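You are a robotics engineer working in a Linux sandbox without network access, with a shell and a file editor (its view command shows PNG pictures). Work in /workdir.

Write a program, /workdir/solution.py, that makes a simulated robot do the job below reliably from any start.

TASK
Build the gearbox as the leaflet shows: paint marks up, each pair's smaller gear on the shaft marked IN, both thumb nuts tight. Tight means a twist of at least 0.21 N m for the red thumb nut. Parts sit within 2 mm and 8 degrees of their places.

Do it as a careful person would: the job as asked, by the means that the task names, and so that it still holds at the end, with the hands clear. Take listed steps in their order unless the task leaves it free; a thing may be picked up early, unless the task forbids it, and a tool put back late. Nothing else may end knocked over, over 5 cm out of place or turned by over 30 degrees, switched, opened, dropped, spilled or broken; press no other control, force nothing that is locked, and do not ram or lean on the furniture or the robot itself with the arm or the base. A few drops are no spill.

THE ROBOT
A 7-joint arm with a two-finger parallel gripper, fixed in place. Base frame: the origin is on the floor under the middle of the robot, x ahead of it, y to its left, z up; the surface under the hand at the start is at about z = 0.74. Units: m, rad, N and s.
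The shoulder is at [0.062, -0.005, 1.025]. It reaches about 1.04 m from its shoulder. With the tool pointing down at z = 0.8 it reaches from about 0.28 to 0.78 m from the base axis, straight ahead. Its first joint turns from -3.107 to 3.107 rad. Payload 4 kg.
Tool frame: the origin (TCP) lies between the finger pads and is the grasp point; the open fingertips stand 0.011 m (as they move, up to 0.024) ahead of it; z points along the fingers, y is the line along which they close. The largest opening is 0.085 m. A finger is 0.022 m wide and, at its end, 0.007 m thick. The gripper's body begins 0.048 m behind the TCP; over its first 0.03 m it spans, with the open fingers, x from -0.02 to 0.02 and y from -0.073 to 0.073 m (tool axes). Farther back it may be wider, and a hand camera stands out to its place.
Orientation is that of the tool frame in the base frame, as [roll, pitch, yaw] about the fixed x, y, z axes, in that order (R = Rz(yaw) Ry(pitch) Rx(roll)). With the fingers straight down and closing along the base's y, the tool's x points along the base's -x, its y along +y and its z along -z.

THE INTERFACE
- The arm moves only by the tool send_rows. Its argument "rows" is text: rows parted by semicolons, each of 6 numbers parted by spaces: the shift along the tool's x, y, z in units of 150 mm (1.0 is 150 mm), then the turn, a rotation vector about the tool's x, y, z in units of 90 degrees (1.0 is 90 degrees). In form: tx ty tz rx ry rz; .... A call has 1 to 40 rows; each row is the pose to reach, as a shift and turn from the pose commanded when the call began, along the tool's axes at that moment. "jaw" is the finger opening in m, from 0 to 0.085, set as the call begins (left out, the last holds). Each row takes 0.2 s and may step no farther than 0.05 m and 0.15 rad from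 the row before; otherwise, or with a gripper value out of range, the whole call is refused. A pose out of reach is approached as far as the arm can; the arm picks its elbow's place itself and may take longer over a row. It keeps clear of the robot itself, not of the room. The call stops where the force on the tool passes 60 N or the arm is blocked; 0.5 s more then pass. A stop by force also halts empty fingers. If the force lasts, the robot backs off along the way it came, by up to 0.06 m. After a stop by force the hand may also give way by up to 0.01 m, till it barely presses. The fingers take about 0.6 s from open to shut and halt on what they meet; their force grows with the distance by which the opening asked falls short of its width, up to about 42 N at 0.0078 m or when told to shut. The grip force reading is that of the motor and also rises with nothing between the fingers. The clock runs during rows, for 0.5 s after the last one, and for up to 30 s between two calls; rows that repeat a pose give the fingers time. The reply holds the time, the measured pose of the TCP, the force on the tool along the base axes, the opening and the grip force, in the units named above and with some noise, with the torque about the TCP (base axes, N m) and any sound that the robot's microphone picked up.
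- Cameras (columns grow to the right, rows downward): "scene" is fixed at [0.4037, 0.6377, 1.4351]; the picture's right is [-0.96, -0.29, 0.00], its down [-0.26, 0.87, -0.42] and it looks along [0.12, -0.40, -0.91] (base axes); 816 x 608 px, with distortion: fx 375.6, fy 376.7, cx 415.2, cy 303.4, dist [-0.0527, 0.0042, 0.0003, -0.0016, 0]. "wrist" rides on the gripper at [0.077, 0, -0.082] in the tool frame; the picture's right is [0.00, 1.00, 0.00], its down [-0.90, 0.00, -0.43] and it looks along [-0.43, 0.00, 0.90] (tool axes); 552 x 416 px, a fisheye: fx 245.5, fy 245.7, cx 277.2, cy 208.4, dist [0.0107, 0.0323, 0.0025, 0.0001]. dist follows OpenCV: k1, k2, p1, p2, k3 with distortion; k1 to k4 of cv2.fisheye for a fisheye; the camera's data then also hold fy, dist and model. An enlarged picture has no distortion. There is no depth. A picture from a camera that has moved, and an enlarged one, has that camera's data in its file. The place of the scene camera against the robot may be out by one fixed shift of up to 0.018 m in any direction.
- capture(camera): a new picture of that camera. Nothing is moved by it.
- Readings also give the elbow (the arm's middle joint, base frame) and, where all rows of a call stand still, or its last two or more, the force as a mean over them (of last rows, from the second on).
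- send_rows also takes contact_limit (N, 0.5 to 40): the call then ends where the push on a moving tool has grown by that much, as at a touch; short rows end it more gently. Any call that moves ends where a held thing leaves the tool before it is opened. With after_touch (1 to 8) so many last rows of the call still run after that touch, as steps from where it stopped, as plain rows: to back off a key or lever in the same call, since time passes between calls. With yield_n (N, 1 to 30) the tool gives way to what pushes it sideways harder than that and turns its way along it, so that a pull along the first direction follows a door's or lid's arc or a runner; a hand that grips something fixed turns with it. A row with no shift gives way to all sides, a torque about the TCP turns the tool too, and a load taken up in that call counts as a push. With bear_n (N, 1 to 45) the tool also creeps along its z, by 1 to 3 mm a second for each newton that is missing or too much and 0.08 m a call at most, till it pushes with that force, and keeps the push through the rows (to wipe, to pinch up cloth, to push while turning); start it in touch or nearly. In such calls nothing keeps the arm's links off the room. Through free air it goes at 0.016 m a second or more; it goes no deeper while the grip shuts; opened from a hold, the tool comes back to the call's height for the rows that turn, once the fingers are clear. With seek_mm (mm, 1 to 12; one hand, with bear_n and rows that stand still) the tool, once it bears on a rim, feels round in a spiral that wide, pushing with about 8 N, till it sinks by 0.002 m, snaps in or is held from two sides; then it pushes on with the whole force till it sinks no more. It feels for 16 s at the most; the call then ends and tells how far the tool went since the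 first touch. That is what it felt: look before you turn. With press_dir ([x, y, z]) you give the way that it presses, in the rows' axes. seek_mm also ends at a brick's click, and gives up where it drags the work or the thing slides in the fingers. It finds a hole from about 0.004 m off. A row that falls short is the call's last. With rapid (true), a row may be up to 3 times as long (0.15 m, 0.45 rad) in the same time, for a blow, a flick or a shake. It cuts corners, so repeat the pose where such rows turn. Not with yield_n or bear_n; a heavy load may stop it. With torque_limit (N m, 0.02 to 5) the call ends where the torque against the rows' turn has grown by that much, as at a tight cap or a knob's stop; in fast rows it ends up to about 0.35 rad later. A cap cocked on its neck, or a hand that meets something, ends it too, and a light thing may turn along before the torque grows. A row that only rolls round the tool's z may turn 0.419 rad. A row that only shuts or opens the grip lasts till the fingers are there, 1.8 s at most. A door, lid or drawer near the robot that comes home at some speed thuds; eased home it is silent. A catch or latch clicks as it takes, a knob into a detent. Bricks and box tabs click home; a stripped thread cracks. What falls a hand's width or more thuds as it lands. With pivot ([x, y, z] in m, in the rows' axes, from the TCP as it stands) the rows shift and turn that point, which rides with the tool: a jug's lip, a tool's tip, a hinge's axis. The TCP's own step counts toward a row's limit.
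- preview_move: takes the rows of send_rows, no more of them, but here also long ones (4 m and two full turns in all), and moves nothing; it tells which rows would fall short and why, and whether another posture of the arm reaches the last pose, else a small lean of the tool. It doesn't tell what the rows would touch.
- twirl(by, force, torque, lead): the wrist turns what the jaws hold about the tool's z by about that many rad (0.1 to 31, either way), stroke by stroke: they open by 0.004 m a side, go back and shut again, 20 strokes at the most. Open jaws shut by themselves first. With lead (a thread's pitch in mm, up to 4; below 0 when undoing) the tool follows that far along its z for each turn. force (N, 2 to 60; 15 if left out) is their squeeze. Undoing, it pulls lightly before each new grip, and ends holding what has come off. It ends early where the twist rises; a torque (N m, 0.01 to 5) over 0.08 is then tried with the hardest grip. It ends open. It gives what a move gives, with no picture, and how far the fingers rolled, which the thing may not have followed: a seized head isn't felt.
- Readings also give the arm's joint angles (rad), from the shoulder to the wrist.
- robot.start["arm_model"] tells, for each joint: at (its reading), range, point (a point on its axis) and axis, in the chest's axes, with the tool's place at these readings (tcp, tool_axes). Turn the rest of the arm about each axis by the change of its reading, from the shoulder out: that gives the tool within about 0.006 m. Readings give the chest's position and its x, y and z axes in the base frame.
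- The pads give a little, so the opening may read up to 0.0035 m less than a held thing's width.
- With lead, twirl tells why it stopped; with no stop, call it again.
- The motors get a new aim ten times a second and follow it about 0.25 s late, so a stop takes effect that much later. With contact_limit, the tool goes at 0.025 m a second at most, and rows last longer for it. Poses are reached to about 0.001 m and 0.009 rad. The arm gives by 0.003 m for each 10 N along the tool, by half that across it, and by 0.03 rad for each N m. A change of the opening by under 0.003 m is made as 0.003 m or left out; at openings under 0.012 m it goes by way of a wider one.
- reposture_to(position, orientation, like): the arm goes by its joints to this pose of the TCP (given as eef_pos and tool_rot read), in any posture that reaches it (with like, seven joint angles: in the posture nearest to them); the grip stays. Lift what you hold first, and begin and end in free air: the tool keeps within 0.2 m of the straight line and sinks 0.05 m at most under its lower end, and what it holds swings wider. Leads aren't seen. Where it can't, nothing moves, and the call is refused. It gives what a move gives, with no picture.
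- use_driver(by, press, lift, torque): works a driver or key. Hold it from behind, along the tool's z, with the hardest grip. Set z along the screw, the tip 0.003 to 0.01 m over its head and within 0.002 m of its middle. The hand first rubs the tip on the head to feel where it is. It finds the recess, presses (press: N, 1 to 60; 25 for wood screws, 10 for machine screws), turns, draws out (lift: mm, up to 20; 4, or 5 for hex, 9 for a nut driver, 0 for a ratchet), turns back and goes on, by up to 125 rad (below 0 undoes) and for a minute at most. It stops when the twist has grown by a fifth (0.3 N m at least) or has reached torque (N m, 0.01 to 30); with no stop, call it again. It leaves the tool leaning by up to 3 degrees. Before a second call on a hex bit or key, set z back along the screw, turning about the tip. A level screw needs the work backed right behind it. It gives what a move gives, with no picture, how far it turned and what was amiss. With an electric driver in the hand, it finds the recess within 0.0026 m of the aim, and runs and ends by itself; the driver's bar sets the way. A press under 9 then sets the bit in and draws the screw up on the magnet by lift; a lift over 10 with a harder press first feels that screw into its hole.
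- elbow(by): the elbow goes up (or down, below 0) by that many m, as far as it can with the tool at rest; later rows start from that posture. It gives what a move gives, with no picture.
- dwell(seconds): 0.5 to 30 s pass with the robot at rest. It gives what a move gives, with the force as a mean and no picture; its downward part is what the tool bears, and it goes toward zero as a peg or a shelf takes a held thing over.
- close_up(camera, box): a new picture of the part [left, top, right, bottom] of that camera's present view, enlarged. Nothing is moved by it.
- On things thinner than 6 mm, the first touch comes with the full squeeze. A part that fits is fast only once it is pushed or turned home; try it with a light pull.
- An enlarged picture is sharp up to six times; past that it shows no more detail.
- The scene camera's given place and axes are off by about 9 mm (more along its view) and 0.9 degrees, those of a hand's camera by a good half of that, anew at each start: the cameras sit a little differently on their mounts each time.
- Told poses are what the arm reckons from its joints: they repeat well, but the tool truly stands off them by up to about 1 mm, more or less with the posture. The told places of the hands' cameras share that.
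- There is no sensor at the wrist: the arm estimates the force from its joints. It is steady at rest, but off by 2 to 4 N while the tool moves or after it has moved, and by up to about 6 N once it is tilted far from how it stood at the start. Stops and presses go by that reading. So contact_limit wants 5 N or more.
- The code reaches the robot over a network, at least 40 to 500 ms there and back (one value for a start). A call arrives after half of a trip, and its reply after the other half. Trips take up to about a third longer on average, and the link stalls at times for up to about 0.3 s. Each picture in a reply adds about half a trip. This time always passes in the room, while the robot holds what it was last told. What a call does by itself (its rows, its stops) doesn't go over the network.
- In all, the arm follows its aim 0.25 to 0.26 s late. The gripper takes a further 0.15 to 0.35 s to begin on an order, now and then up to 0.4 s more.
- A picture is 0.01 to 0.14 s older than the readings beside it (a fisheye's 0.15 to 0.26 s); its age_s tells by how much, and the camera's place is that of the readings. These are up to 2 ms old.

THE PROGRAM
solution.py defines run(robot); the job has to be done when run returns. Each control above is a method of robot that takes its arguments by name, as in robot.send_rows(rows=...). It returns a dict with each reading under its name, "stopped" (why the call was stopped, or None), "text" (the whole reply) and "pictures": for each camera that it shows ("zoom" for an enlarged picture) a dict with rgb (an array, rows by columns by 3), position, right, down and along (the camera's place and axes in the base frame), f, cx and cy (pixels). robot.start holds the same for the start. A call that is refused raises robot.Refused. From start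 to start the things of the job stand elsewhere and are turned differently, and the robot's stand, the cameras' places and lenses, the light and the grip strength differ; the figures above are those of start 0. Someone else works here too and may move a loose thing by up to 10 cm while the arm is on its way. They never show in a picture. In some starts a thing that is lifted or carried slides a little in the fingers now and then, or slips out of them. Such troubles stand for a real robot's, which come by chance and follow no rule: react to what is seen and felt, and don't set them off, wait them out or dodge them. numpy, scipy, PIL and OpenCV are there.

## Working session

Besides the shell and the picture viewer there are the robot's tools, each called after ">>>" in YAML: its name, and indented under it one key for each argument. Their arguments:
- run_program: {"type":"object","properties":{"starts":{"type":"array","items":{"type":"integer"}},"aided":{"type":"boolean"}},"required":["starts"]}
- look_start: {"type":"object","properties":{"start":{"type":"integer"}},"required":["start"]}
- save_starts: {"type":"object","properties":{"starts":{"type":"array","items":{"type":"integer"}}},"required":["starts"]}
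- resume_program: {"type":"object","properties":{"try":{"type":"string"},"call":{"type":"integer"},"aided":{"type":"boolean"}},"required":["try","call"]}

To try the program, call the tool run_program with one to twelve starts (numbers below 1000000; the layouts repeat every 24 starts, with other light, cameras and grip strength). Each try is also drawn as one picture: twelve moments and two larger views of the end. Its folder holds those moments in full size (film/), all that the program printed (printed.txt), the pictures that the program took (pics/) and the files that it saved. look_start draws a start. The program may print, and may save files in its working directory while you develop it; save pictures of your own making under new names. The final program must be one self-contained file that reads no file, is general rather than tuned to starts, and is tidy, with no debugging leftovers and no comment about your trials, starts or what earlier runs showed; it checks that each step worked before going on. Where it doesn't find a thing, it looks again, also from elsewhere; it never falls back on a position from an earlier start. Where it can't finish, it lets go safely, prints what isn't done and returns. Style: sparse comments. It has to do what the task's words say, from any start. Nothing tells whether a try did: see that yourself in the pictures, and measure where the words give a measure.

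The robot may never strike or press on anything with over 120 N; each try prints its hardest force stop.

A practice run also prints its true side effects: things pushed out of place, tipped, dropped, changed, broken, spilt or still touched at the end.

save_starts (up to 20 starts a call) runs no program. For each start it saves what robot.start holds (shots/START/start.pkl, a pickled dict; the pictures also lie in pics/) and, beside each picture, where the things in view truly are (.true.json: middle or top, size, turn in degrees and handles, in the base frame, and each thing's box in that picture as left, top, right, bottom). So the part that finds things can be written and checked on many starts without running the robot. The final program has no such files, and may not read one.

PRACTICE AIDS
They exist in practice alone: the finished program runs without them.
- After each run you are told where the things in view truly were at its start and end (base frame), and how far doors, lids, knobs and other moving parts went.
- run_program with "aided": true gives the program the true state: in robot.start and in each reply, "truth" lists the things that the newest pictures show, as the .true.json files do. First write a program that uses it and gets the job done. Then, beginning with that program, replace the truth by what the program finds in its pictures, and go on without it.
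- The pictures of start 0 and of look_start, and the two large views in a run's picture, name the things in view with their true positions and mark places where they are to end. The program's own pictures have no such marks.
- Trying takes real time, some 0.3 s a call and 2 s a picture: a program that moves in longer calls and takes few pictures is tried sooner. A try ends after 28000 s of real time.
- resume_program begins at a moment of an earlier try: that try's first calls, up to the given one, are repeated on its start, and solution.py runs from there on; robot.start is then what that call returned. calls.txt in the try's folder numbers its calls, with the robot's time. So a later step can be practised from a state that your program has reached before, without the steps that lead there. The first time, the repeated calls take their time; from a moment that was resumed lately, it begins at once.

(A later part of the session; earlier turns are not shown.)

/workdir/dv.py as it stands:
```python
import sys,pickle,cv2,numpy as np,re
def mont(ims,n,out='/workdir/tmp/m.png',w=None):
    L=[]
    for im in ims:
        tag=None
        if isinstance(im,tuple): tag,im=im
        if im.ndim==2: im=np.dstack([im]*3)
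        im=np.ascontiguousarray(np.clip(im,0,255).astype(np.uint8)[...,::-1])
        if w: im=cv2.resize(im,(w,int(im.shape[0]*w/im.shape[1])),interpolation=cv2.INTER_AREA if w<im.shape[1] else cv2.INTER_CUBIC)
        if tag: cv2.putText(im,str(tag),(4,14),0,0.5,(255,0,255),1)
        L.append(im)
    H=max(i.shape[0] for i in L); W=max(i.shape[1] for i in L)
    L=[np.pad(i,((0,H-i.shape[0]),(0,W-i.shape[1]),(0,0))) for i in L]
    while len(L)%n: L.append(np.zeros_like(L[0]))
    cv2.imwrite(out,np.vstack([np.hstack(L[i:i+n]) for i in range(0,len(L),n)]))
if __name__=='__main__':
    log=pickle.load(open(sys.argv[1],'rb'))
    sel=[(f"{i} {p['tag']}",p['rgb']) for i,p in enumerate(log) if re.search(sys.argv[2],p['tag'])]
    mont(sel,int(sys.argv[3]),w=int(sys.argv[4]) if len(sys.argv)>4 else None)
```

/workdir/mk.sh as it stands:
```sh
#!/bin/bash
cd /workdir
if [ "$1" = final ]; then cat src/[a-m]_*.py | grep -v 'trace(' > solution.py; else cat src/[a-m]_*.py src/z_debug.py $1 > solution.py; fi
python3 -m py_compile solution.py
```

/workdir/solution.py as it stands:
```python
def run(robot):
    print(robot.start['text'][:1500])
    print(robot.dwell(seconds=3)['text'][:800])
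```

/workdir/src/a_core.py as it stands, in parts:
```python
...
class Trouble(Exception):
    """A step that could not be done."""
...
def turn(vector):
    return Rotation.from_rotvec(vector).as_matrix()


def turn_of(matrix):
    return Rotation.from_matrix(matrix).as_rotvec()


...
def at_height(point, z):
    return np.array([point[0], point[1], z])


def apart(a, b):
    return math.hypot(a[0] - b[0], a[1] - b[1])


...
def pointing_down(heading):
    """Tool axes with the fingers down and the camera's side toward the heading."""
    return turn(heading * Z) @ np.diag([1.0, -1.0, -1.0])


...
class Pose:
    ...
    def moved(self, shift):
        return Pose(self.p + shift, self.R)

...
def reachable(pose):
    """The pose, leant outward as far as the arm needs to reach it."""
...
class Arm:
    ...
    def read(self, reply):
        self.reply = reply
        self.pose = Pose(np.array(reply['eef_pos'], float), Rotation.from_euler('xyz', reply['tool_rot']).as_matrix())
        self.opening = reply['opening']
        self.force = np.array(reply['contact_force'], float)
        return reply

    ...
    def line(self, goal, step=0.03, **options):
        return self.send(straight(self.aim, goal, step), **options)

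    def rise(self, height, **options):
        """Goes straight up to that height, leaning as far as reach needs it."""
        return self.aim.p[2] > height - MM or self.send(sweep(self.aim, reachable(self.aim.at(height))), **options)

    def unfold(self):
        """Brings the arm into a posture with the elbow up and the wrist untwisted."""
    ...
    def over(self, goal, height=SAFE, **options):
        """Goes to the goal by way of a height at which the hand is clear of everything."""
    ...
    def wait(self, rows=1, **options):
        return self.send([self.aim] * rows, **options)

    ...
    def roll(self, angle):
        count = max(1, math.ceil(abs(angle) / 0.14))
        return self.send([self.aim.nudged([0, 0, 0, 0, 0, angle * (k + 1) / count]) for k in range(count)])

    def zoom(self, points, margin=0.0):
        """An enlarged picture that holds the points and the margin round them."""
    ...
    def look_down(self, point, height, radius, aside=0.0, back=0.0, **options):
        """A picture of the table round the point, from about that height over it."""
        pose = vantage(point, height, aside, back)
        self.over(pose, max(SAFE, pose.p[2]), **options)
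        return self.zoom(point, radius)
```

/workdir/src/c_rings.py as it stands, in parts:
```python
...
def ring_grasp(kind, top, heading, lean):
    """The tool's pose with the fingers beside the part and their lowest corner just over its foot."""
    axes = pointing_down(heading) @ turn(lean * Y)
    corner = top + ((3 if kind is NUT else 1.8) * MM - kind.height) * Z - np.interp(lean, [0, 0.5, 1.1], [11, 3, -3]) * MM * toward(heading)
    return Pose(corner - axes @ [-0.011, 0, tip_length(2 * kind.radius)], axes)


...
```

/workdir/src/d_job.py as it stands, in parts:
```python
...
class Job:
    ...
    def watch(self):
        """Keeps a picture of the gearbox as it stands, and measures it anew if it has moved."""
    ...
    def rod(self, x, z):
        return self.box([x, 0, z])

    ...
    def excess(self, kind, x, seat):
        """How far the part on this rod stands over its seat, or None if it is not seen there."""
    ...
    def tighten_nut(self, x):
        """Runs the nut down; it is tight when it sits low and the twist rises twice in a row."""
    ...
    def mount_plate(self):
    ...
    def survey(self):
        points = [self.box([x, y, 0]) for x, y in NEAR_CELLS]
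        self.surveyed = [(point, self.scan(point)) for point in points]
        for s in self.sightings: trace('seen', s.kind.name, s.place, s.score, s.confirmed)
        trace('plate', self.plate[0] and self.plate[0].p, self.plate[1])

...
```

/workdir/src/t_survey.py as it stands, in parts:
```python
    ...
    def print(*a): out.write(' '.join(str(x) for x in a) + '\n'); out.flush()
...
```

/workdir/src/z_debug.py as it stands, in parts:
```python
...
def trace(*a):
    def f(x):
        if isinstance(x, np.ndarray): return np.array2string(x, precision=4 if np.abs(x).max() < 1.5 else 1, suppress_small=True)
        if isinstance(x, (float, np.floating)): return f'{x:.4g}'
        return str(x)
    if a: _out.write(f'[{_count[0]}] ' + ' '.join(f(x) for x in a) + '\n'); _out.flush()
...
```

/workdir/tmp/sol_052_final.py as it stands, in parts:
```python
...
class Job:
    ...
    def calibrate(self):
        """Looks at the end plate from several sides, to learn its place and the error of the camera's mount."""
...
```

>>> resume_program:
  try: "052_start82"
  call: 244

```text
start 82: the program ran to its end; ended at 431 s after 1 calls; force stops 0; side effects: gb white0 on the floor; picture: runs/053_start82/film.png
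truly, at the start (base frame, m): gearbox end plate middle [0.476, 0.358, 0.806], turned -38.0 degrees; bronze bush middle [0.527, 0.138, 0.748], turned -45.0 degrees; bronze bush middle [0.573, 0.184, 0.748], turned -45.0 degrees; small red marked gear middle [0.1, 0.439, 0.746], turned 37.0 degrees; large red marked gear middle [0.33, 0.715, 0.746], turned 61.0 degrees; small yellow marked gear middle [0.018, 0.562, 0.746], turned 47.0 degrees; large yellow marked gear middle [0.304, 0.474, 0.75], turned -45.0 degrees; small green marked gear middle [0.255, 0.41, 0.75], turned -45.0 degrees; large green marked gear middle [0.119, 0.583, 0.75], turned 156.0 degrees; small blue marked gear middle [0.18, 0.463, 0.75], turned 82.0 degrees; large blue marked gear middle [0.267, 0.612, 0.75], turned -82.0 degrees; white marked gear middle [0.046, 0.5, 0.746], turned -80.0 degrees; white marked gear middle [0.362, 0.532, 0.75], turned -45.0 degrees; black spacer middle [0.569, 0.095, 0.75], turned -45.0 degrees; black spacer middle [0.695, 0.063, 0.75], turned -175.0 degrees; bearing plate middle [0.7, 0.184, 0.758], turned -45.0 degrees
truly, at the end (base frame, m): gearbox end plate middle [0.476, 0.358, 0.806], turned -38.0 degrees; small red marked gear middle [0.461, 0.37, 0.779], turned -65.0 degrees; large red marked gear middle [0.492, 0.346, 0.779], turned -43.0 degrees; small yellow marked gear middle [0.461, 0.37, 0.791], turned 42.0 degrees; large yellow marked gear middle [0.492, 0.345, 0.791], turned -50.0 degrees; small green marked gear middle [0.461, 0.369, 0.803], turned -38.0 degrees; large green marked gear middle [0.492, 0.345, 0.803], turned 164.0 degrees; small blue marked gear middle [0.46, 0.37, 0.815], turned -20.0 degrees; large blue marked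 gear middle [0.492, 0.346, 0.815], turned -72.0 degrees; white marked gear middle [0.461, 0.37, 0.827], turned -27.0 degrees; black spacer middle [0.569, 0.095, 0.75], turned -45.0 degrees; black spacer middle [0.695, 0.063, 0.75], turned -175.0 degrees; bearing plate middle [0.7, 0.184, 0.758], turned -45.0 degrees; small ball bearing middle [0.612, 0.053, 0.75], turned -45.0 degrees; small ball bearing middle [0.628, 0.148, 0.75], turned 164.0 degrees; red thumb nut middle [0.655, 0.009, 0.751], turned -45.0 degrees
time: 427.4
eef_pos: [0.4913, 0.3457, 0.9042]
tool_rot: [-3.142, -0.002, -0.654]
contact_force: [0.3, -0.9, 0.2]
moment: [0.11, 0.11, -0.01]
opening: 0.0343
finger_force: 0.0
joint angles: [0.613, 0.698, -0.112, 1.319, 0.08, 1.129, -1.386]
elbow: [0.2841, 0.151, 1.3479]
joints allow a turn about the tool's z of: [2.443, -5.061]
chest position: [-0.0001, -0.0, 1.025]
chest axes: [[1.0, 0.0, 0.0], [0.0, 1.0, 0.0], [0.0, 0.0, 1.0]]
heard: thud
stopped in row 18: the held thing left the tool; the commanded pose is now the measured one
time: 430.9
eef_pos: [0.4913, 0.3458, 0.9042]
tool_rot: [-3.14, -0.002, -0.654]
contact_force: [0.0, -0.8, 0.5]
mean force: [-0.03, -0.72, 0.56]
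moment: [0.11, 0.06, -0.01]
opening: 0.0343
finger_force: 0.0
joint angles: [0.613, 0.698, -0.112, 1.319, 0.08, 1.127, -1.386]
elbow: [0.2841, 0.151, 1.3479]
chest position: [-0.0001, -0.0, 1.025]
chest axes: [[1.0, 0.0, 0.0], [0.0, 1.0, 0.0], [0.0, 0.0, 1.0]]
heard: thud
```

```bash
cd /workdir && cat > src/t_check.py <<'E'


def _check(self):
    arm = self.arm
    arm.unfold()
    self.calibrate()
    for k, (x, side) in enumerate(((-0.02, 0.35), (0.02, -0.35))):
        axes = pointing_down(self.box.yaw + math.pi / 2 + side) @ turn(0.55 * Y)
        look = axes @ CAMERA_AXES[:, 2]
        look_at = self.box([0, 0, 0.06])
        arm.over(reachable(Pose(at_height(self.box([x, -0.11, 0]), 0.86), axes)), 0.96, jaw=0.085)
        view = arm.zoom(self.box(np.array([[a, 0, z] for a in (-0.1, 0.1) for z in (0, 0.125)])), 0.01)
        cv2.imwrite(f'side{k}.png', view.image[..., ::-1])
    for x in (-PILLAR_X, PILLAR_X):
        tool = ring_grasp(NUT, self.rod(x, PLATE_TOP + NUT.height), self.box.yaw, 0)
        arm.over(tool.moved(0.015 * Z), 0.96, jaw=2 * NUT.radius + 10 * MM)
        arm.line(tool, 3 * MM, contact_limit=8)
        def twist(n):
            return np.mean([arm.robot.dwell(seconds=0.5)['moment'][2] for _ in range(n)])
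        free = twist(16)
        arm.wait(3, jaw=0.0)
        start, out = arm.pose, []
        for step in range(3):
            arm.roll(math.radians(3))
            out.append(f'{math.degrees(turn_of(start.R.T @ arm.pose.R)[2]):.1f}deg {twist(12) - free:.2f}')
        print('nut twist N m:', '; '.join(out))
        arm.wait(3, jaw=2 * NUT.radius + 10 * MM)
        arm.rise(0.96)
Job.run = _check
E
./mk.sh src/t_check.py
```

```text
(no output)
```

>>> resume_program:
  try: "052_start89"
  call: 408

```text
start 89: the program ran to its end; ended at 1247 s after 144 calls; force stops 0; side effects: none; picture: runs/054_start89/film.png
truly, at the start (base frame, m): gearbox end plate middle [0.556, 0.371, 0.806], turned -43.0 degrees; bronze bush middle [0.598, 0.138, 0.748], turned -45.0 degrees; bronze bush middle [0.81, 0.007, 0.744], turned -150.0 degrees; small red marked gear middle [0.177, 0.52, 0.75], turned 4.0 degrees; large red marked gear middle [0.333, 0.648, 0.75], turned 117.0 degrees; small yellow marked gear middle [0.201, 0.421, 0.746], turned -95.0 degrees; large yellow marked gear middle [0.375, 0.474, 0.75], turned -45.0 degrees; small green marked gear middle [0.325, 0.41, 0.75], turned -45.0 degrees; large green marked gear middle [0.261, 0.593, 0.75], turned -42.0 degrees; small blue marked gear middle [0.105, 0.58, 0.746], turned -148.0 degrees; large blue marked gear middle [0.418, 0.699, 0.746], turned -37.0 degrees; white marked gear middle [0.311, 0.538, 0.75], turned -45.0 degrees; white marked gear middle [0.457, 0.512, 0.75], turned 126.0 degrees; black spacer middle [0.64, 0.096, 0.75], turned -45.0 degrees; black spacer middle [0.78, 0.108, 0.75], turned 47.0 degrees; bearing plate middle [0.838, 0.232, 0.757], turned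 -122.0 degrees
truly, at the end (base frame, m): gearbox end plate middle [0.556, 0.371, 0.806], turned -43.0 degrees; bronze bush middle [0.542, 0.384, 0.768], turned -79.0 degrees; small red marked gear middle [0.542, 0.384, 0.779], turned -96.0 degrees; large red marked gear middle [0.571, 0.357, 0.779], turned 11.0 degrees; small yellow marked gear middle [0.542, 0.384, 0.791], turned -167.0 degrees; large yellow marked gear middle [0.571, 0.357, 0.791], turned -44.0 degrees; small green marked gear middle [0.542, 0.384, 0.803], turned -37.0 degrees; large green marked gear middle [0.571, 0.357, 0.803], turned -38.0 degrees; small blue marked gear middle [0.542, 0.384, 0.815], turned -151.0 degrees; large blue marked gear middle [0.571, 0.357, 0.815], turned -141.0 degrees; white marked gear middle [0.542, 0.384, 0.827], turned -47.0 degrees; white marked gear middle [0.571, 0.357, 0.827], turned 132.0 degrees; bearing plate middle [0.556, 0.37, 0.852], turned -43.0 degrees; small ball bearing middle [0.571, 0.357, 0.857], turned -49.0 degrees; small ball bearing middle [0.542, 0.384, 0.857], turned 101.0 degrees; red thumb nut middle [0.496, 0.426, 0.865], turned -74.0 degrees
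[ WARN:0@821.391] global loadsave.cpp:1063 imwrite_ Unsupported depth image for selected encoder is fallbacked to CV_8U.
nut twist N m: 2.8deg -0.12; 5.8deg -0.02; 8.1deg -0.02
nut twist N m: 2.6deg -0.09; 5.4deg -0.24; 8.6deg -0.25
```

```bash
cd /workdir && python3 - <<'E'
s=open('src/t_check.py').read()
a=s.index("        free = twist(16)")
b=s.index("        arm.wait(3, jaw=2 * NUT.radius + 10 * MM)")
s=s[:a]+'''        def angle():
            r = arm.robot.capture(camera='wrist')
            t = r.get('truth') or []
            t = t if isinstance(t, list) else t.get('things', [])
            return [str({k: v for k, v in n.items() if 'turn' in k}) for n in t if 'nut' in str(n) and apart(n.get('middle', n.get('top')), self.rod(x, 0)) < 0.02]
        free = twist(16)
        print('before', angle(), round(free, 3))
        arm.wait(3, jaw=0.0)
        start = arm.pose
        print('shut', angle(), round(twist(12) - free, 2), arm.opening, arm.reply['finger_force'])
        for step in range(10):
            arm.roll(math.radians(3))
            print(f'{math.degrees(turn_of(start.R.T @ arm.pose.R)[2]):.1f}deg {twist(12) - free:.2f}', arm.opening, angle())
'''+s[b:]
open('src/t_check.py','w').write(s)
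E
./mk.sh src/t_check.py; python3 - <<'E'
import cv2
from dv import mont
mont([(k,cv2.imread(f'/workdir/runs/054_start89/side{k}.png')[...,::-1]) for k in (0,1)],2,w=640)
E
head -c 900 shots/0/pics/*scene*.true.json
```

```text
{"time_s": 0.0, "things": [{"name": "gearbox end plate", "centre": [0.544, 0.297, 0.806], "size": [0.22, 0.12, 0.132], "yaw": -50.0, "tilt": 0, "foot_top_z": [0.74, 0.872], "box": [344, 213, 439, 339]}, {"name": "bronze bush", "centre": [0.597, 0.067, 0.748], "size": [0.02, 0.02, 0.009], "yaw": -45.0, "tilt": 0, "foot_top_z": [0.744, 0.753], "box": [395, 188, 403, 197]}, {"name": "bronze bush", "centre": [0.706, 0.032, 0.748], "size": [0.02, 0.02, 0.009], "yaw": -135.0, "tilt": 0, "foot_top_z": [0.744, 0.753], "box": [355, 166, 364, 175]}, {"name": "small red marked gear", "centre": [0.239, 0.319, 0.746], "size": [0.028, 0.028, 0.012], "yaw": 107.0, "tilt": 0, "foot_top_z": [0.74, 0.752], "box": [528, 325, 543, 339]}, {"name": "large red marked gear", "centre": [0.317, 0.598, 0.75], "size": [0.057, 0.057, 0.012], "yaw": -127.0, "tilt": 0, "foot_top_z": [0.744, 0.756], "box": [446, 452, 4
```

View /workdir/tmp/m.png

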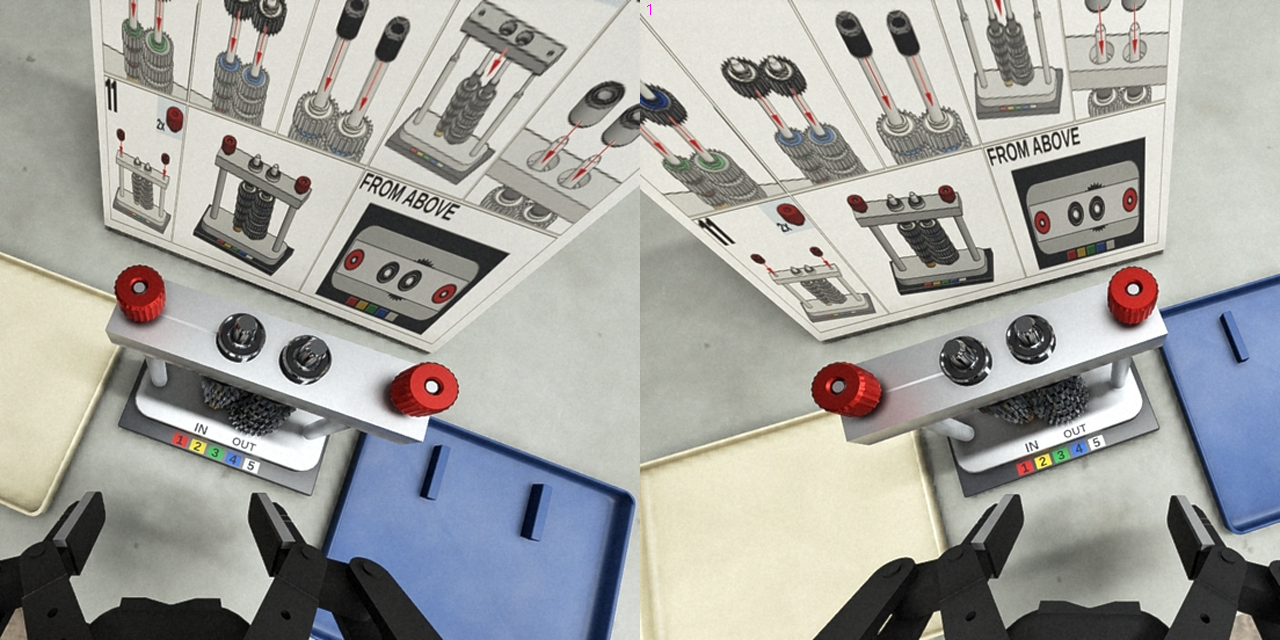

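>>> resume_program:
  try: "052_start89"
  call: 408
  aided: true

```text
start 89: the program crashed; ended at 1131 s after 42 calls; force stops 0; side effects: none; picture: runs/055_start89/film.png
truly, at the start (base frame, m): gearbox end plate middle [0.556, 0.371, 0.806], turned -43.0 degrees; bronze bush middle [0.598, 0.138, 0.748], turned -45.0 degrees; bronze bush middle [0.81, 0.007, 0.744], turned -150.0 degrees; small red marked gear middle [0.177, 0.52, 0.75], turned 4.0 degrees; large red marked gear middle [0.333, 0.648, 0.75], turned 117.0 degrees; small yellow marked gear middle [0.201, 0.421, 0.746], turned -95.0 degrees; large yellow marked gear middle [0.375, 0.474, 0.75], turned -45.0 degrees; small green marked gear middle [0.325, 0.41, 0.75], turned -45.0 degrees; large green marked gear middle [0.261, 0.593, 0.75], turned -42.0 degrees; small blue marked gear middle [0.105, 0.58, 0.746], turned -148.0 degrees; large blue marked gear middle [0.418, 0.699, 0.746], turned -37.0 degrees; white marked gear middle [0.311, 0.538, 0.75], turned -45.0 degrees; white marked gear middle [0.457, 0.512, 0.75], turned 126.0 degrees; black spacer middle [0.64, 0.096, 0.75], turned -45.0 degrees; black spacer middle [0.78, 0.108, 0.75], turned 47.0 degrees; bearing plate middle [0.838, 0.232, 0.757], turned -122.0 degrees
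truly, at the end (base frame, m): gearbox end plate middle [0.556, 0.371, 0.806], turned -43.0 degrees; bronze bush middle [0.542, 0.384, 0.768], turned -79.0 degrees; small red marked gear middle [0.542, 0.384, 0.779], turned -96.0 degrees; large red marked gear middle [0.571, 0.357, 0.779], turned 11.0 degrees; small yellow marked gear middle [0.542, 0.384, 0.791], turned -167.0 degrees; large yellow marked gear middle [0.571, 0.357, 0.791], turned -44.0 degrees; small green marked gear middle [0.542, 0.384, 0.803], turned -37.0 degrees; large green marked gear middle [0.571, 0.357, 0.803], turned -38.0 degrees; small blue marked gear middle [0.542, 0.384, 0.815], turned -151.0 degrees; large blue marked gear middle [0.571, 0.357, 0.815], turned -141.0 degrees; white marked gear middle [0.542, 0.384, 0.827], turned -47.0 degrees; white marked gear middle [0.571, 0.357, 0.827], turned 132.0 degrees; bearing plate middle [0.556, 0.371, 0.852], turned -43.0 degrees; small ball bearing middle [0.571, 0.357, 0.857], turned -49.0 degrees; small ball bearing middle [0.542, 0.384, 0.857], turned 101.0 degrees; red thumb nut middle [0.496, 0.426, 0.865], turned -76.0 degrees
[ WARN:0@27.663] global loadsave.cpp:1063 imwrite_ Unsupported depth image for selected encoder is fallbacked to CV_8U.
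Traceback (most recent call last):
  File "solution.py", line 1725, in run
    _run(_Proxy(robot))
    ~~~~^^^^^^^^^^^^^^^
  File "solution.py", line 1688, in run
    job.run()
    ~~~~~~~^^
  File "solution.py", line 1752, in _check
    print('before', angle(), round(free, 3))
                    ~~~~~^^
  File "solution.py", line 1750, in angle
    return [str({k: v for k, v in n.items() if 'turn' in k}) for n in t if 'nut' in str(n) and apart(n.get('middle', n.get('top')), self.rod(x, 0)) < 0.02]
                                                                                               ~~~~~^^^^^^^^^^^^^^^^^^^^^^^^^^^^^^^^^^^^^^^^^^^^^^^
  File "solution.py", line 52, in apart
    return math.hypot(a[0] - b[0], a[1] - b[1])
                      ~^^^
TypeError: 'NoneType' object is not subscriptable
```

```bash
cd /workdir && python3 - <<'E'
s=open('src/t_check.py').read()
s=s.replace("[str({k: v for k, v in n.items() if 'turn' in k}) for n in t if 'nut' in str(n) and apart(n.get('middle', n.get('top')), self.rod(x, 0)) < 0.02]","[n['yaw'] for n in t if 'nut' in n['name'] and apart(n['centre'], self.rod(x, 0)) < 0.02]")
s=s.replace("view.image[..., ::-1])","view.image[..., ::-1].astype(np.uint8))")
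open('src/t_check.py','w').write(s)
E
./mk.sh src/t_check.py
```

```text
(no output)
```

>>> resume_program:
  try: "052_start89"
  call: 408
  aided: true

```text
start 89: the program ran to its end; ended at 1471 s after 374 calls; force stops 0; side effects: none; picture: runs/056_start89/film.png
truly, at the start (base frame, m): gearbox end plate middle [0.556, 0.371, 0.806], turned -43.0 degrees; bronze bush middle [0.598, 0.138, 0.748], turned -45.0 degrees; bronze bush middle [0.81, 0.007, 0.744], turned -150.0 degrees; small red marked gear middle [0.177, 0.52, 0.75], turned 4.0 degrees; large red marked gear middle [0.333, 0.648, 0.75], turned 117.0 degrees; small yellow marked gear middle [0.201, 0.421, 0.746], turned -95.0 degrees; large yellow marked gear middle [0.375, 0.474, 0.75], turned -45.0 degrees; small green marked gear middle [0.325, 0.41, 0.75], turned -45.0 degrees; large green marked gear middle [0.261, 0.593, 0.75], turned -42.0 degrees; small blue marked gear middle [0.105, 0.58, 0.746], turned -148.0 degrees; large blue marked gear middle [0.418, 0.699, 0.746], turned -37.0 degrees; white marked gear middle [0.311, 0.538, 0.75], turned -45.0 degrees; white marked gear middle [0.457, 0.512, 0.75], turned 126.0 degrees; black spacer middle [0.64, 0.096, 0.75], turned -45.0 degrees; black spacer middle [0.78, 0.108, 0.75], turned 47.0 degrees; bearing plate middle [0.838, 0.232, 0.757], turned -122.0 degrees
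truly, at the end (base frame, m): gearbox end plate middle [0.556, 0.37, 0.806], turned -43.0 degrees; bronze bush middle [0.542, 0.384, 0.768], turned -79.0 degrees; small red marked gear middle [0.541, 0.384, 0.779], turned -96.0 degrees; large red marked gear middle [0.571, 0.357, 0.779], turned 11.0 degrees; small yellow marked gear middle [0.541, 0.384, 0.791], turned -167.0 degrees; large yellow marked gear middle [0.571, 0.357, 0.791], turned -44.0 degrees; small green marked gear middle [0.542, 0.384, 0.803], turned -37.0 degrees; large green marked gear middle [0.57, 0.357, 0.803], turned -39.0 degrees; small blue marked gear middle [0.542, 0.384, 0.815], turned -151.0 degrees; large blue marked gear middle [0.57, 0.357, 0.815], turned -141.0 degrees; white marked gear middle [0.541, 0.384, 0.827], turned -47.0 degrees; white marked gear middle [0.57, 0.357, 0.827], turned 132.0 degrees; bearing plate middle [0.556, 0.37, 0.852], turned -43.0 degrees; small ball bearing middle [0.57, 0.357, 0.857], turned -49.0 degrees; small ball bearing middle [0.541, 0.384, 0.857], turned 101.0 degrees; red thumb nut middle [0.496, 0.426, 0.865], turned -93.0 degrees
before [-76.0] 0.104
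shut [-76.0] -0.22 0.0272 41.3
2.5deg -0.22 0.0268 [-71.0]
5.2deg -0.12 0.0259 [-71.0]
8.1deg -0.03 0.0259 [-74.0]
11.0deg 0.04 0.0259 [-76.0]
14.1deg -0.04 0.0259 [-79.0]
16.9deg -0.03 0.0259 [-82.0]
20.0deg -0.09 0.0259 [-85.0]
22.7deg 0.05 0.0259 [-88.0]
25.6deg 0.11 0.0259 [-90.0]
28.4deg 0.07 0.0259 [-93.0]
before [] 0.101
shut [] -0.05 0.0281 41.0
2.6deg -0.13 0.0281 []
5.6deg -0.19 0.0281 []
8.6deg -0.17 0.0275 []
11.3deg -0.17 0.0272 []
14.9deg -0.25 0.0268 []
17.8deg -0.09 0.0259 []
20.2deg -0.10 0.0256 []
23.2deg 0.01 0.0259 []
26.2deg -0.03 0.0259 []
28.9deg 0.01 0.0259 []
```

```bash
cd /workdir; cat src/t_h.py | head -70; grep -l -i "twirl" runs/01[3-9]*/out.txt runs/02*/out.txt 2>/dev/null | head -20; python3 - <<'E'
s=open('src/t_check.py').read()
open('src/t_check_old.py','w').write(s)
open('src/t_curve.py','w').write('''

def _check(self):
    arm = self.arm
    arm.unfold()
    self.calibrate()
    x = -PILLAR_X
    tool = ring_grasp(NUT, self.rod(x, PLATE_TOP + NUT.height), self.box.yaw, 0)
    arm.over(tool.moved(0.015 * Z), 0.96, jaw=2 * NUT.radius + 10 * MM)
    arm.line(tool, 3 * MM, contact_limit=8)
    def twist(n):
        return np.mean([arm.robot.dwell(seconds=0.5)['moment'][2] for _ in range(n)])
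    def angle():
        t = arm.robot.capture(camera='wrist').get('truth') or []
        return [n['yaw'] for n in t if 'nut' in n['name'] and apart(n['centre'], self.rod(x, 0)) < 0.02]
    start = arm.pose
    def step(deg, look=True):
        arm.roll(math.radians(deg))
        first = arm.reply['moment'][2]
        trace(f'{math.degrees(turn_of(start.R.T @ arm.pose.R)[2]):.1f}deg first {first:.2f} mean {twist(10):.2f}', arm.opening, angle() if look else '')
    trace('EMPTY')
    for d in [-7] * 4 + [7] * 8 + [-7] * 4:
        step(d, False)
    trace('GRIP', angle())
    arm.wait(3, jaw=0.0)
    for d in [-7] * 10 + [7] * 22:
        step(d)
    arm.wait(3, jaw=2 * NUT.radius + 10 * MM)
    arm.rise(0.96)
Job.run = _check
''')
E
./mk.sh src/t_curve.py
```

```text
def brief(r): return ' | '.join(l for l in r['text'].split('\n') if not l.startswith(('elbow', 'chest', 'joint', 'tool_rot', 'eef', 'contact', 'truth')))[:330]
def _run(robot):
    job = Job(robot); arm = job.arm
    def nut():
        r = robot.close_up(camera='wrist', box=[200, 230, 350, 380])
        return [t['yaw'] for t in r.get('truth', []) if 'nut' in t['name'] and t['centre'][2] > .8]
    base = arm.aim.moved(-3 * MM * Z)
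    arm.line(base)
    seq = np.arange(0.03, 0.91, 0.03)
    for jaw in (0.04, 0.04, 0.0, 0.0):
        arm.wait(2, jaw=0.04)
        arm.line(Pose(base.p, base.R @ turn(-0.1 * Z))); arm.line(base)
        arm.wait(3, jaw=jaw)
        M = [arm.reply['moment'][2]]; N = [nut()]
        for i, a in enumerate(seq):
            arm.send([Pose(base.p, base.R @ turn(a * Z))])
            M.append(arm.reply['moment'][2])
            if jaw == 0 and i % 5 == 4: N.append(nut())
        trace(jaw, ' '.join(f'{m*100:.0f}' for m in M), N, arm.opening)
    arm.wait(2, jaw=0.04); arm.line(base)
    for k in range(2):
        arm.special('twirl', by=1.5, lead=1.0, torque=1.0, force=60)
        trace('twirl', brief(arm.reply), nut())
runs/014_start0/out.txt
runs/016_start0/out.txt
runs/017_start5/out.txt
runs/018_start25/out.txt
runs/018_start28/out.txt
runs/022_start8/out.txt
runs/022_start9/out.txt
runs/025_start11/out.txt
```

>>> resume_program:
  try: "052_start89"
  call: 408
  aided: true

```text
start 89: the program ran to its end; ended at 1677 s after 586 calls; force stops 0; side effects: none; picture: runs/057_start89/film.png
truly, at the start (base frame, m): gearbox end plate middle [0.556, 0.371, 0.806], turned -43.0 degrees; bronze bush middle [0.598, 0.138, 0.748], turned -45.0 degrees; bronze bush middle [0.81, 0.007, 0.744], turned -150.0 degrees; small red marked gear middle [0.177, 0.52, 0.75], turned 4.0 degrees; large red marked gear middle [0.333, 0.648, 0.75], turned 117.0 degrees; small yellow marked gear middle [0.201, 0.421, 0.746], turned -95.0 degrees; large yellow marked gear middle [0.375, 0.474, 0.75], turned -45.0 degrees; small green marked gear middle [0.325, 0.41, 0.75], turned -45.0 degrees; large green marked gear middle [0.261, 0.593, 0.75],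 turned -42.0 degrees; small blue marked gear middle [0.105, 0.58, 0.746], turned -148.0 degrees; large blue marked gear middle [0.418, 0.699, 0.746], turned -37.0 degrees; white marked gear middle [0.311, 0.538, 0.75], turned -45.0 degrees; white marked gear middle [0.457, 0.512, 0.75], turned 126.0 degrees; black spacer middle [0.64, 0.096, 0.75], turned -45.0 degrees; black spacer middle [0.78, 0.108, 0.75], turned 47.0 degrees; bearing plate middle [0.838, 0.232, 0.757], turned -122.0 degrees
truly, at the end (base frame, m): gearbox end plate middle [0.556, 0.371, 0.806], turned -43.0 degrees; small red marked gear middle [0.542, 0.384, 0.779], turned -96.0 degrees; large red marked gear middle [0.571, 0.357, 0.779], turned 11.0 degrees; small yellow marked gear middle [0.542, 0.384, 0.791], turned -167.0 degrees; large yellow marked gear middle [0.571, 0.357, 0.791], turned -44.0 degrees; small green marked gear middle [0.542, 0.384, 0.803], turned -37.0 degrees; large green marked gear middle [0.571, 0.357, 0.803], turned -38.0 degrees; large blue marked gear middle [0.571, 0.357, 0.815], turned -141.0 degrees; white marked gear middle [0.541, 0.384, 0.827], turned -47.0 degrees; white marked gear middle [0.57, 0.357, 0.827], turned 132.0 degrees; bearing plate middle [0.556, 0.37, 0.852], turned -43.0 degrees; small ball bearing middle [0.57, 0.357, 0.857], turned -49.0 degrees; small ball bearing middle [0.541, 0.384, 0.857], turned 101.0 degrees; red thumb nut middle [0.496, 0.426, 0.865], turned -95.0 degrees; red thumb nut middle [0.616, 0.315, 0.865], turned 91.0 degrees; gearbox leaflet middle [0.725, 0.561, 0.873], turned -46.0 degrees
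```

```bash
cd /workdir && cat runs/057_start89/out.txt | cut -c1-120
```

```text
[7] squares 0.7234
[19] mount [ 0.0035  0.002  -0.0085 -0.0053 -0.0038 -0.0043] [0.5558 0.3696 0.7524] -43.06 0.003589 0.4259 6
[21] EMPTY
[32] -6.6deg first 0.07 mean 0.08 0.038 
[43] -13.9deg first 0.05 mean 0.03 0.038 
[54] -20.8deg first -0.02 mean -0.02 0.038 
[65] -27.7deg first -0.06 mean -0.06 0.038 
[76] -20.9deg first -0.14 mean -0.14 0.038 
[87] -13.8deg first -0.03 mean -0.03 0.038 
[98] -6.6deg first -0.01 mean -0.02 0.038 
[109] 0.1deg first -0.01 mean -0.01 0.038 
[120] 7.4deg first 0.02 mean 0.02 0.038 
[131] 14.3deg first -0.05 mean -0.06 0.038 
[142] 21.3deg first -0.03 mean -0.01 0.038 
[153] 28.2deg first -0.08 mean -0.08 0.038 
[164] 21.0deg first -0.05 mean -0.06 0.038 
[175] 14.4deg first 0.00 mean 0.00 0.038 
[186] 7.2deg first 0.03 mean 0.07 0.038 
[197] 0.3deg first -0.14 mean -0.15 0.038 
[198] GRIP [-76.0]
[211] -6.4deg first -0.24 mean -0.20 0.0272 [-68.0]
[223] -13.8deg first -0.25 mean -0.17 0.0272 [-60.0]
[235] -20.5deg first -0.18 mean -0.12 0.0272 [-52.0]
[247] -27.8deg first 0.02 mean -0.06 0.0268 [-43.0]
[259] -34.9deg first -0.09 mean -0.09 0.0268 [-31.0]
[271] -41.7deg first -0.10 mean -0.10 0.0259 [-24.0]
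[283] -48.8deg first -0.04 mean -0.04 0.0259 [-17.0]
[295] -55.6deg first -0.05 mean -0.05 0.0259 [-10.0]
[307] -62.9deg first -0.04 mean -0.01 0.0259 [-3.0]
[319] -69.6deg first -0.06 mean -0.06 0.0259 [4.0]
[331] -62.9deg first 0.00 mean -0.02 0.0259 [-3.0]
[343] -55.7deg first 0.03 mean 0.02 0.0259 [-10.0]
[355] -48.6deg first -0.08 mean -0.10 0.0259 [-17.0]
[367] -41.8deg first -0.10 mean -0.11 0.0259 [-24.0]
[379] -34.8deg first -0.16 mean -0.15 0.0259 [-31.0]
[391] -27.7deg first -0.09 mean -0.08 0.0259 [-38.0]
[403] -20.9deg first 0.00 mean -0.04 0.0259 [-45.0]
[415] -14.0deg first 0.14 mean 0.11 0.0259 [-51.0]
[427] -6.9deg first 0.13 mean 0.05 0.0256 [-59.0]
[439] -0.3deg first 0.08 mean 0.03 0.0256 [-65.0]
[451] 6.7deg first 0.39 mean 0.09 0.0259 [-72.0]
[463] 13.4deg first 0.41 mean 0.11 0.0259 [-78.0]
[475] 20.2deg first 0.48 mean 0.19 0.0259 [-85.0]
[487] 27.0deg first 0.56 mean 0.24 0.0265 [-91.0]
[499] 34.1deg first 0.70 mean 0.29 0.0268 [-94.0]
[511] 41.1deg first 0.38 mean 0.09 0.0275 [-94.0]
[523] 48.6deg first 0.23 mean -0.07 0.0281 [-94.0]
[535] 55.7deg first 0.25 mean -0.01 0.0281 [-94.0]
[547] 62.9deg first 0.16 mean -0.10 0.0272 [-93.0]
[559] 70.4deg first 0.03 mean -0.19 0.0259 [-92.0]
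[571] 75.9deg first 0.63 mean 0.31 0.0265 [-95.0]
[583] 83.5deg first 0.13 mean 0.18 0.0272 [-95.0]
[586] END
```

```bash
cd /workdir; grep -h -i twirl runs/014_start0/out.txt runs/016_start0/out.txt runs/018_start25/out.txt | cut -c1-420 | head -24; grep -n "twirl" src/d_job.py; cat > src/t_nuts.py <<'E'


def _check(self):
    arm = self.arm
    arm.unfold()
    if not (self.calibrate() or self.calibrate()):
        raise Trouble('the end plate could not be measured')
    self.survey()
    self.mount_plate()
    self.built = PLATE_TOP
    for x in (-PILLAR_X, PILLAR_X):
        self.tighten_nut(x)
    self.watch()
    for x in (-PILLAR_X, PILLAR_X):
        def angle():
            for attempt in range(3):
                if attempt == 0:
                    self.excess(NUT, x, PLATE_TOP + NUT.height)
                else:
                    arm.look_down(self.rod(x, 0.1), 0.32, 0.03, 0.05 * (-1) ** attempt)
                for camera in ('wrist', 'scene'):
                    t = arm.robot.capture(camera=camera).get('truth') or []
                    got = [n['yaw'] for n in t if 'nut' in n['name'] and apart(n['centre'], self.rod(x, 0)) < 0.02]
                    if got:
                        return got[0]
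        left = angle()
        tool = ring_grasp(NUT, self.rod(x, PLATE_TOP + NUT.height), self.box.yaw, 0)
        arm.over(tool.moved(0.015 * Z), 0.93, jaw=2 * NUT.radius + 10 * MM)
        arm.line(tool, 3 * MM, contact_limit=8)
        arm.wait(3, jaw=0.0)
        grip_force, start, log = arm.reply['finger_force'], arm.pose, []
        arm.roll(math.radians(-84))
        for d in ([7] * 12 + [-7] * 12) * 2 + [7] * 12 + [-7] * 12:
            arm.roll(math.radians(d))
            log.append((d, round(math.degrees(turn_of(start.R.T @ arm.pose.R)[2]), 1), arm.reply['moment'][2], arm.opening))
        arm.wait(3, jaw=2 * NUT.radius + 10 * MM)
        arm.rise(0.93)
        trace('CURVE', repr(dict(left=left, after=angle(), force=grip_force, log=log)))
    trace('DONE')
Job.run = _check
E
./mk.sh src/t_nuts.py
```

```text
[67] twirl [-0.5  1.   5.9] time: 591.6 | eef_pos: [0.5969, 0.2341, 0.8923] | contact_force: [-0.3, 1.1, -0.4] | mean force: [-0.64, 1.17, -0.48] | moment: [-0.07, -0.1, 0.07] | opening: 0.0387 | finger_force: 0.0 | fingers rolled: 12.008 | strokes: 6
[69] twirl [-1.5 -0.1  4.8] time: 650.1 | eef_pos: [0.5962, 0.2336, 0.8913] | contact_force: [0.2, 0.7, 0.1] | mean force: [0.31, 1.11, 0.32] | moment: [0.0, -0.11, 0.09] | opening: 0.0387 | finger_force: 0.0 | fingers rolled: 12.008 | strokes: 6
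[71] twirl [1.3 0.9 3.5] time: 698.7 | eef_pos: [0.5965, 0.2337, 0.8899] | contact_force: [0.1, 0.9, -0.3] | mean force: [0.17, 0.91, -0.27] | moment: [-0.12, -0.13, 0.02] | opening: 0.0387 | finger_force: 0.0 | fingers rolled: 12.008 | strokes: 5
[73] STOP twirl the twist at the wrist rose to the torque asked for
[73] twirl [-0.6  0.7  3.9] time: 731.8 | eef_pos: [0.5968, 0.2337, 0.8903] | contact_force: [1.6, 1.1, 1.1] | mean force: [1.59, 1.27, 1.1] | moment: [-0.12, 0.25, 0.07] | opening: 0.0387 | finger_force: 0.0 | fingers rolled: 1.885 | strokes: 4 | stopped: the twist at the wrist rose to the torque asked for
[75] STOP twirl the twist at the wrist rose to the torque asked for
[75] twirl [-0.7  0.8  4. ] time: 743.6 | eef_pos: [0.5967, 0.2337, 0.8904] | contact_force: [0.9, 0.6, 0.6] | mean force: [0.91, 0.86, 0.37] | moment: [-0.1, 0.19, 0.12] | opening: 0.0387 | finger_force: 0.2 | fingers rolled: 0.035 | strokes: 2 | stopped: the twist at the wrist rose to the torque asked for
[77] STOP twirl the twist at the wrist rose to the torque asked for
[77] twirl [-1.2  1.   4.1] time: 755.4 | eef_pos: [0.5963, 0.234, 0.8905] | contact_force: [-0.4, 1.1, 0.5] | mean force: [-0.19, 0.69, 0.34] | moment: [-0.06, -0.02, 0.08] | opening: 0.0387 | finger_force: 0.2 | fingers rolled: 0.017 | strokes: 2 | stopped: the twist at the wrist rose to the torque asked for
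[159] twirl time: 857.4 | mean force: [-0.62, 0.4, -0.19] | moment: [0.02, -0.13, 0.06] | opening: 0.0415 | finger_force: 0.2 | fingers rolled: 1.501 | strokes: 2 [-106.0]
[161] twirl time: 873.9 | mean force: [0.68, 1.37, 0.33] | moment: [-0.14, 0.0, 0.06] | opening: 0.0418 | finger_force: 0.1 | fingers rolled: 1.501 | strokes: 2 [-106.0]
[346]  twirl 0 14.49 [ 0.7 -0.1 -2.3] -1.782
[352]  twirl 0 14.49 [ 0.3  0.  -2.2] -1.665
[358] STOP twirl the twist at the wrist rose to the torque asked for
[358]  twirl 1 9.564 [-0.0114  0.2248 -1.2868] 0.565
[364] STOP twirl the twist at the wrist rose to the torque asked for
[364]  twirl 2 0.035 [-0.1114  0.2248  0.0132] -0.134
[386]  twirl 0 14.66 [ 0.  -0.4 -2.1] -1.892
[392]  twirl 0 14.49 [ 0.1 -0.5 -1.6] -1.698
[398] STOP twirl the twist at the wrist rose to the torque asked for
[398]  twirl 1 8.604 [ 0.8256 -0.5903 -1.2868] 0.351
[404] STOP twirl the twist at the wrist rose to the torque asked for
[404]  twirl 2 0.279 [-0.0744  0.1097  0.2132] -0.31
602:            arm.special('twirl', by=22, lead=1.0, torque=0.3, force=20)
604:            trace(' twirl', stops, arm.reply['fingers rolled'], (arm.pose.p - tool.p) / MM, arm.reply['joint angles'][6] - wrist)
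```

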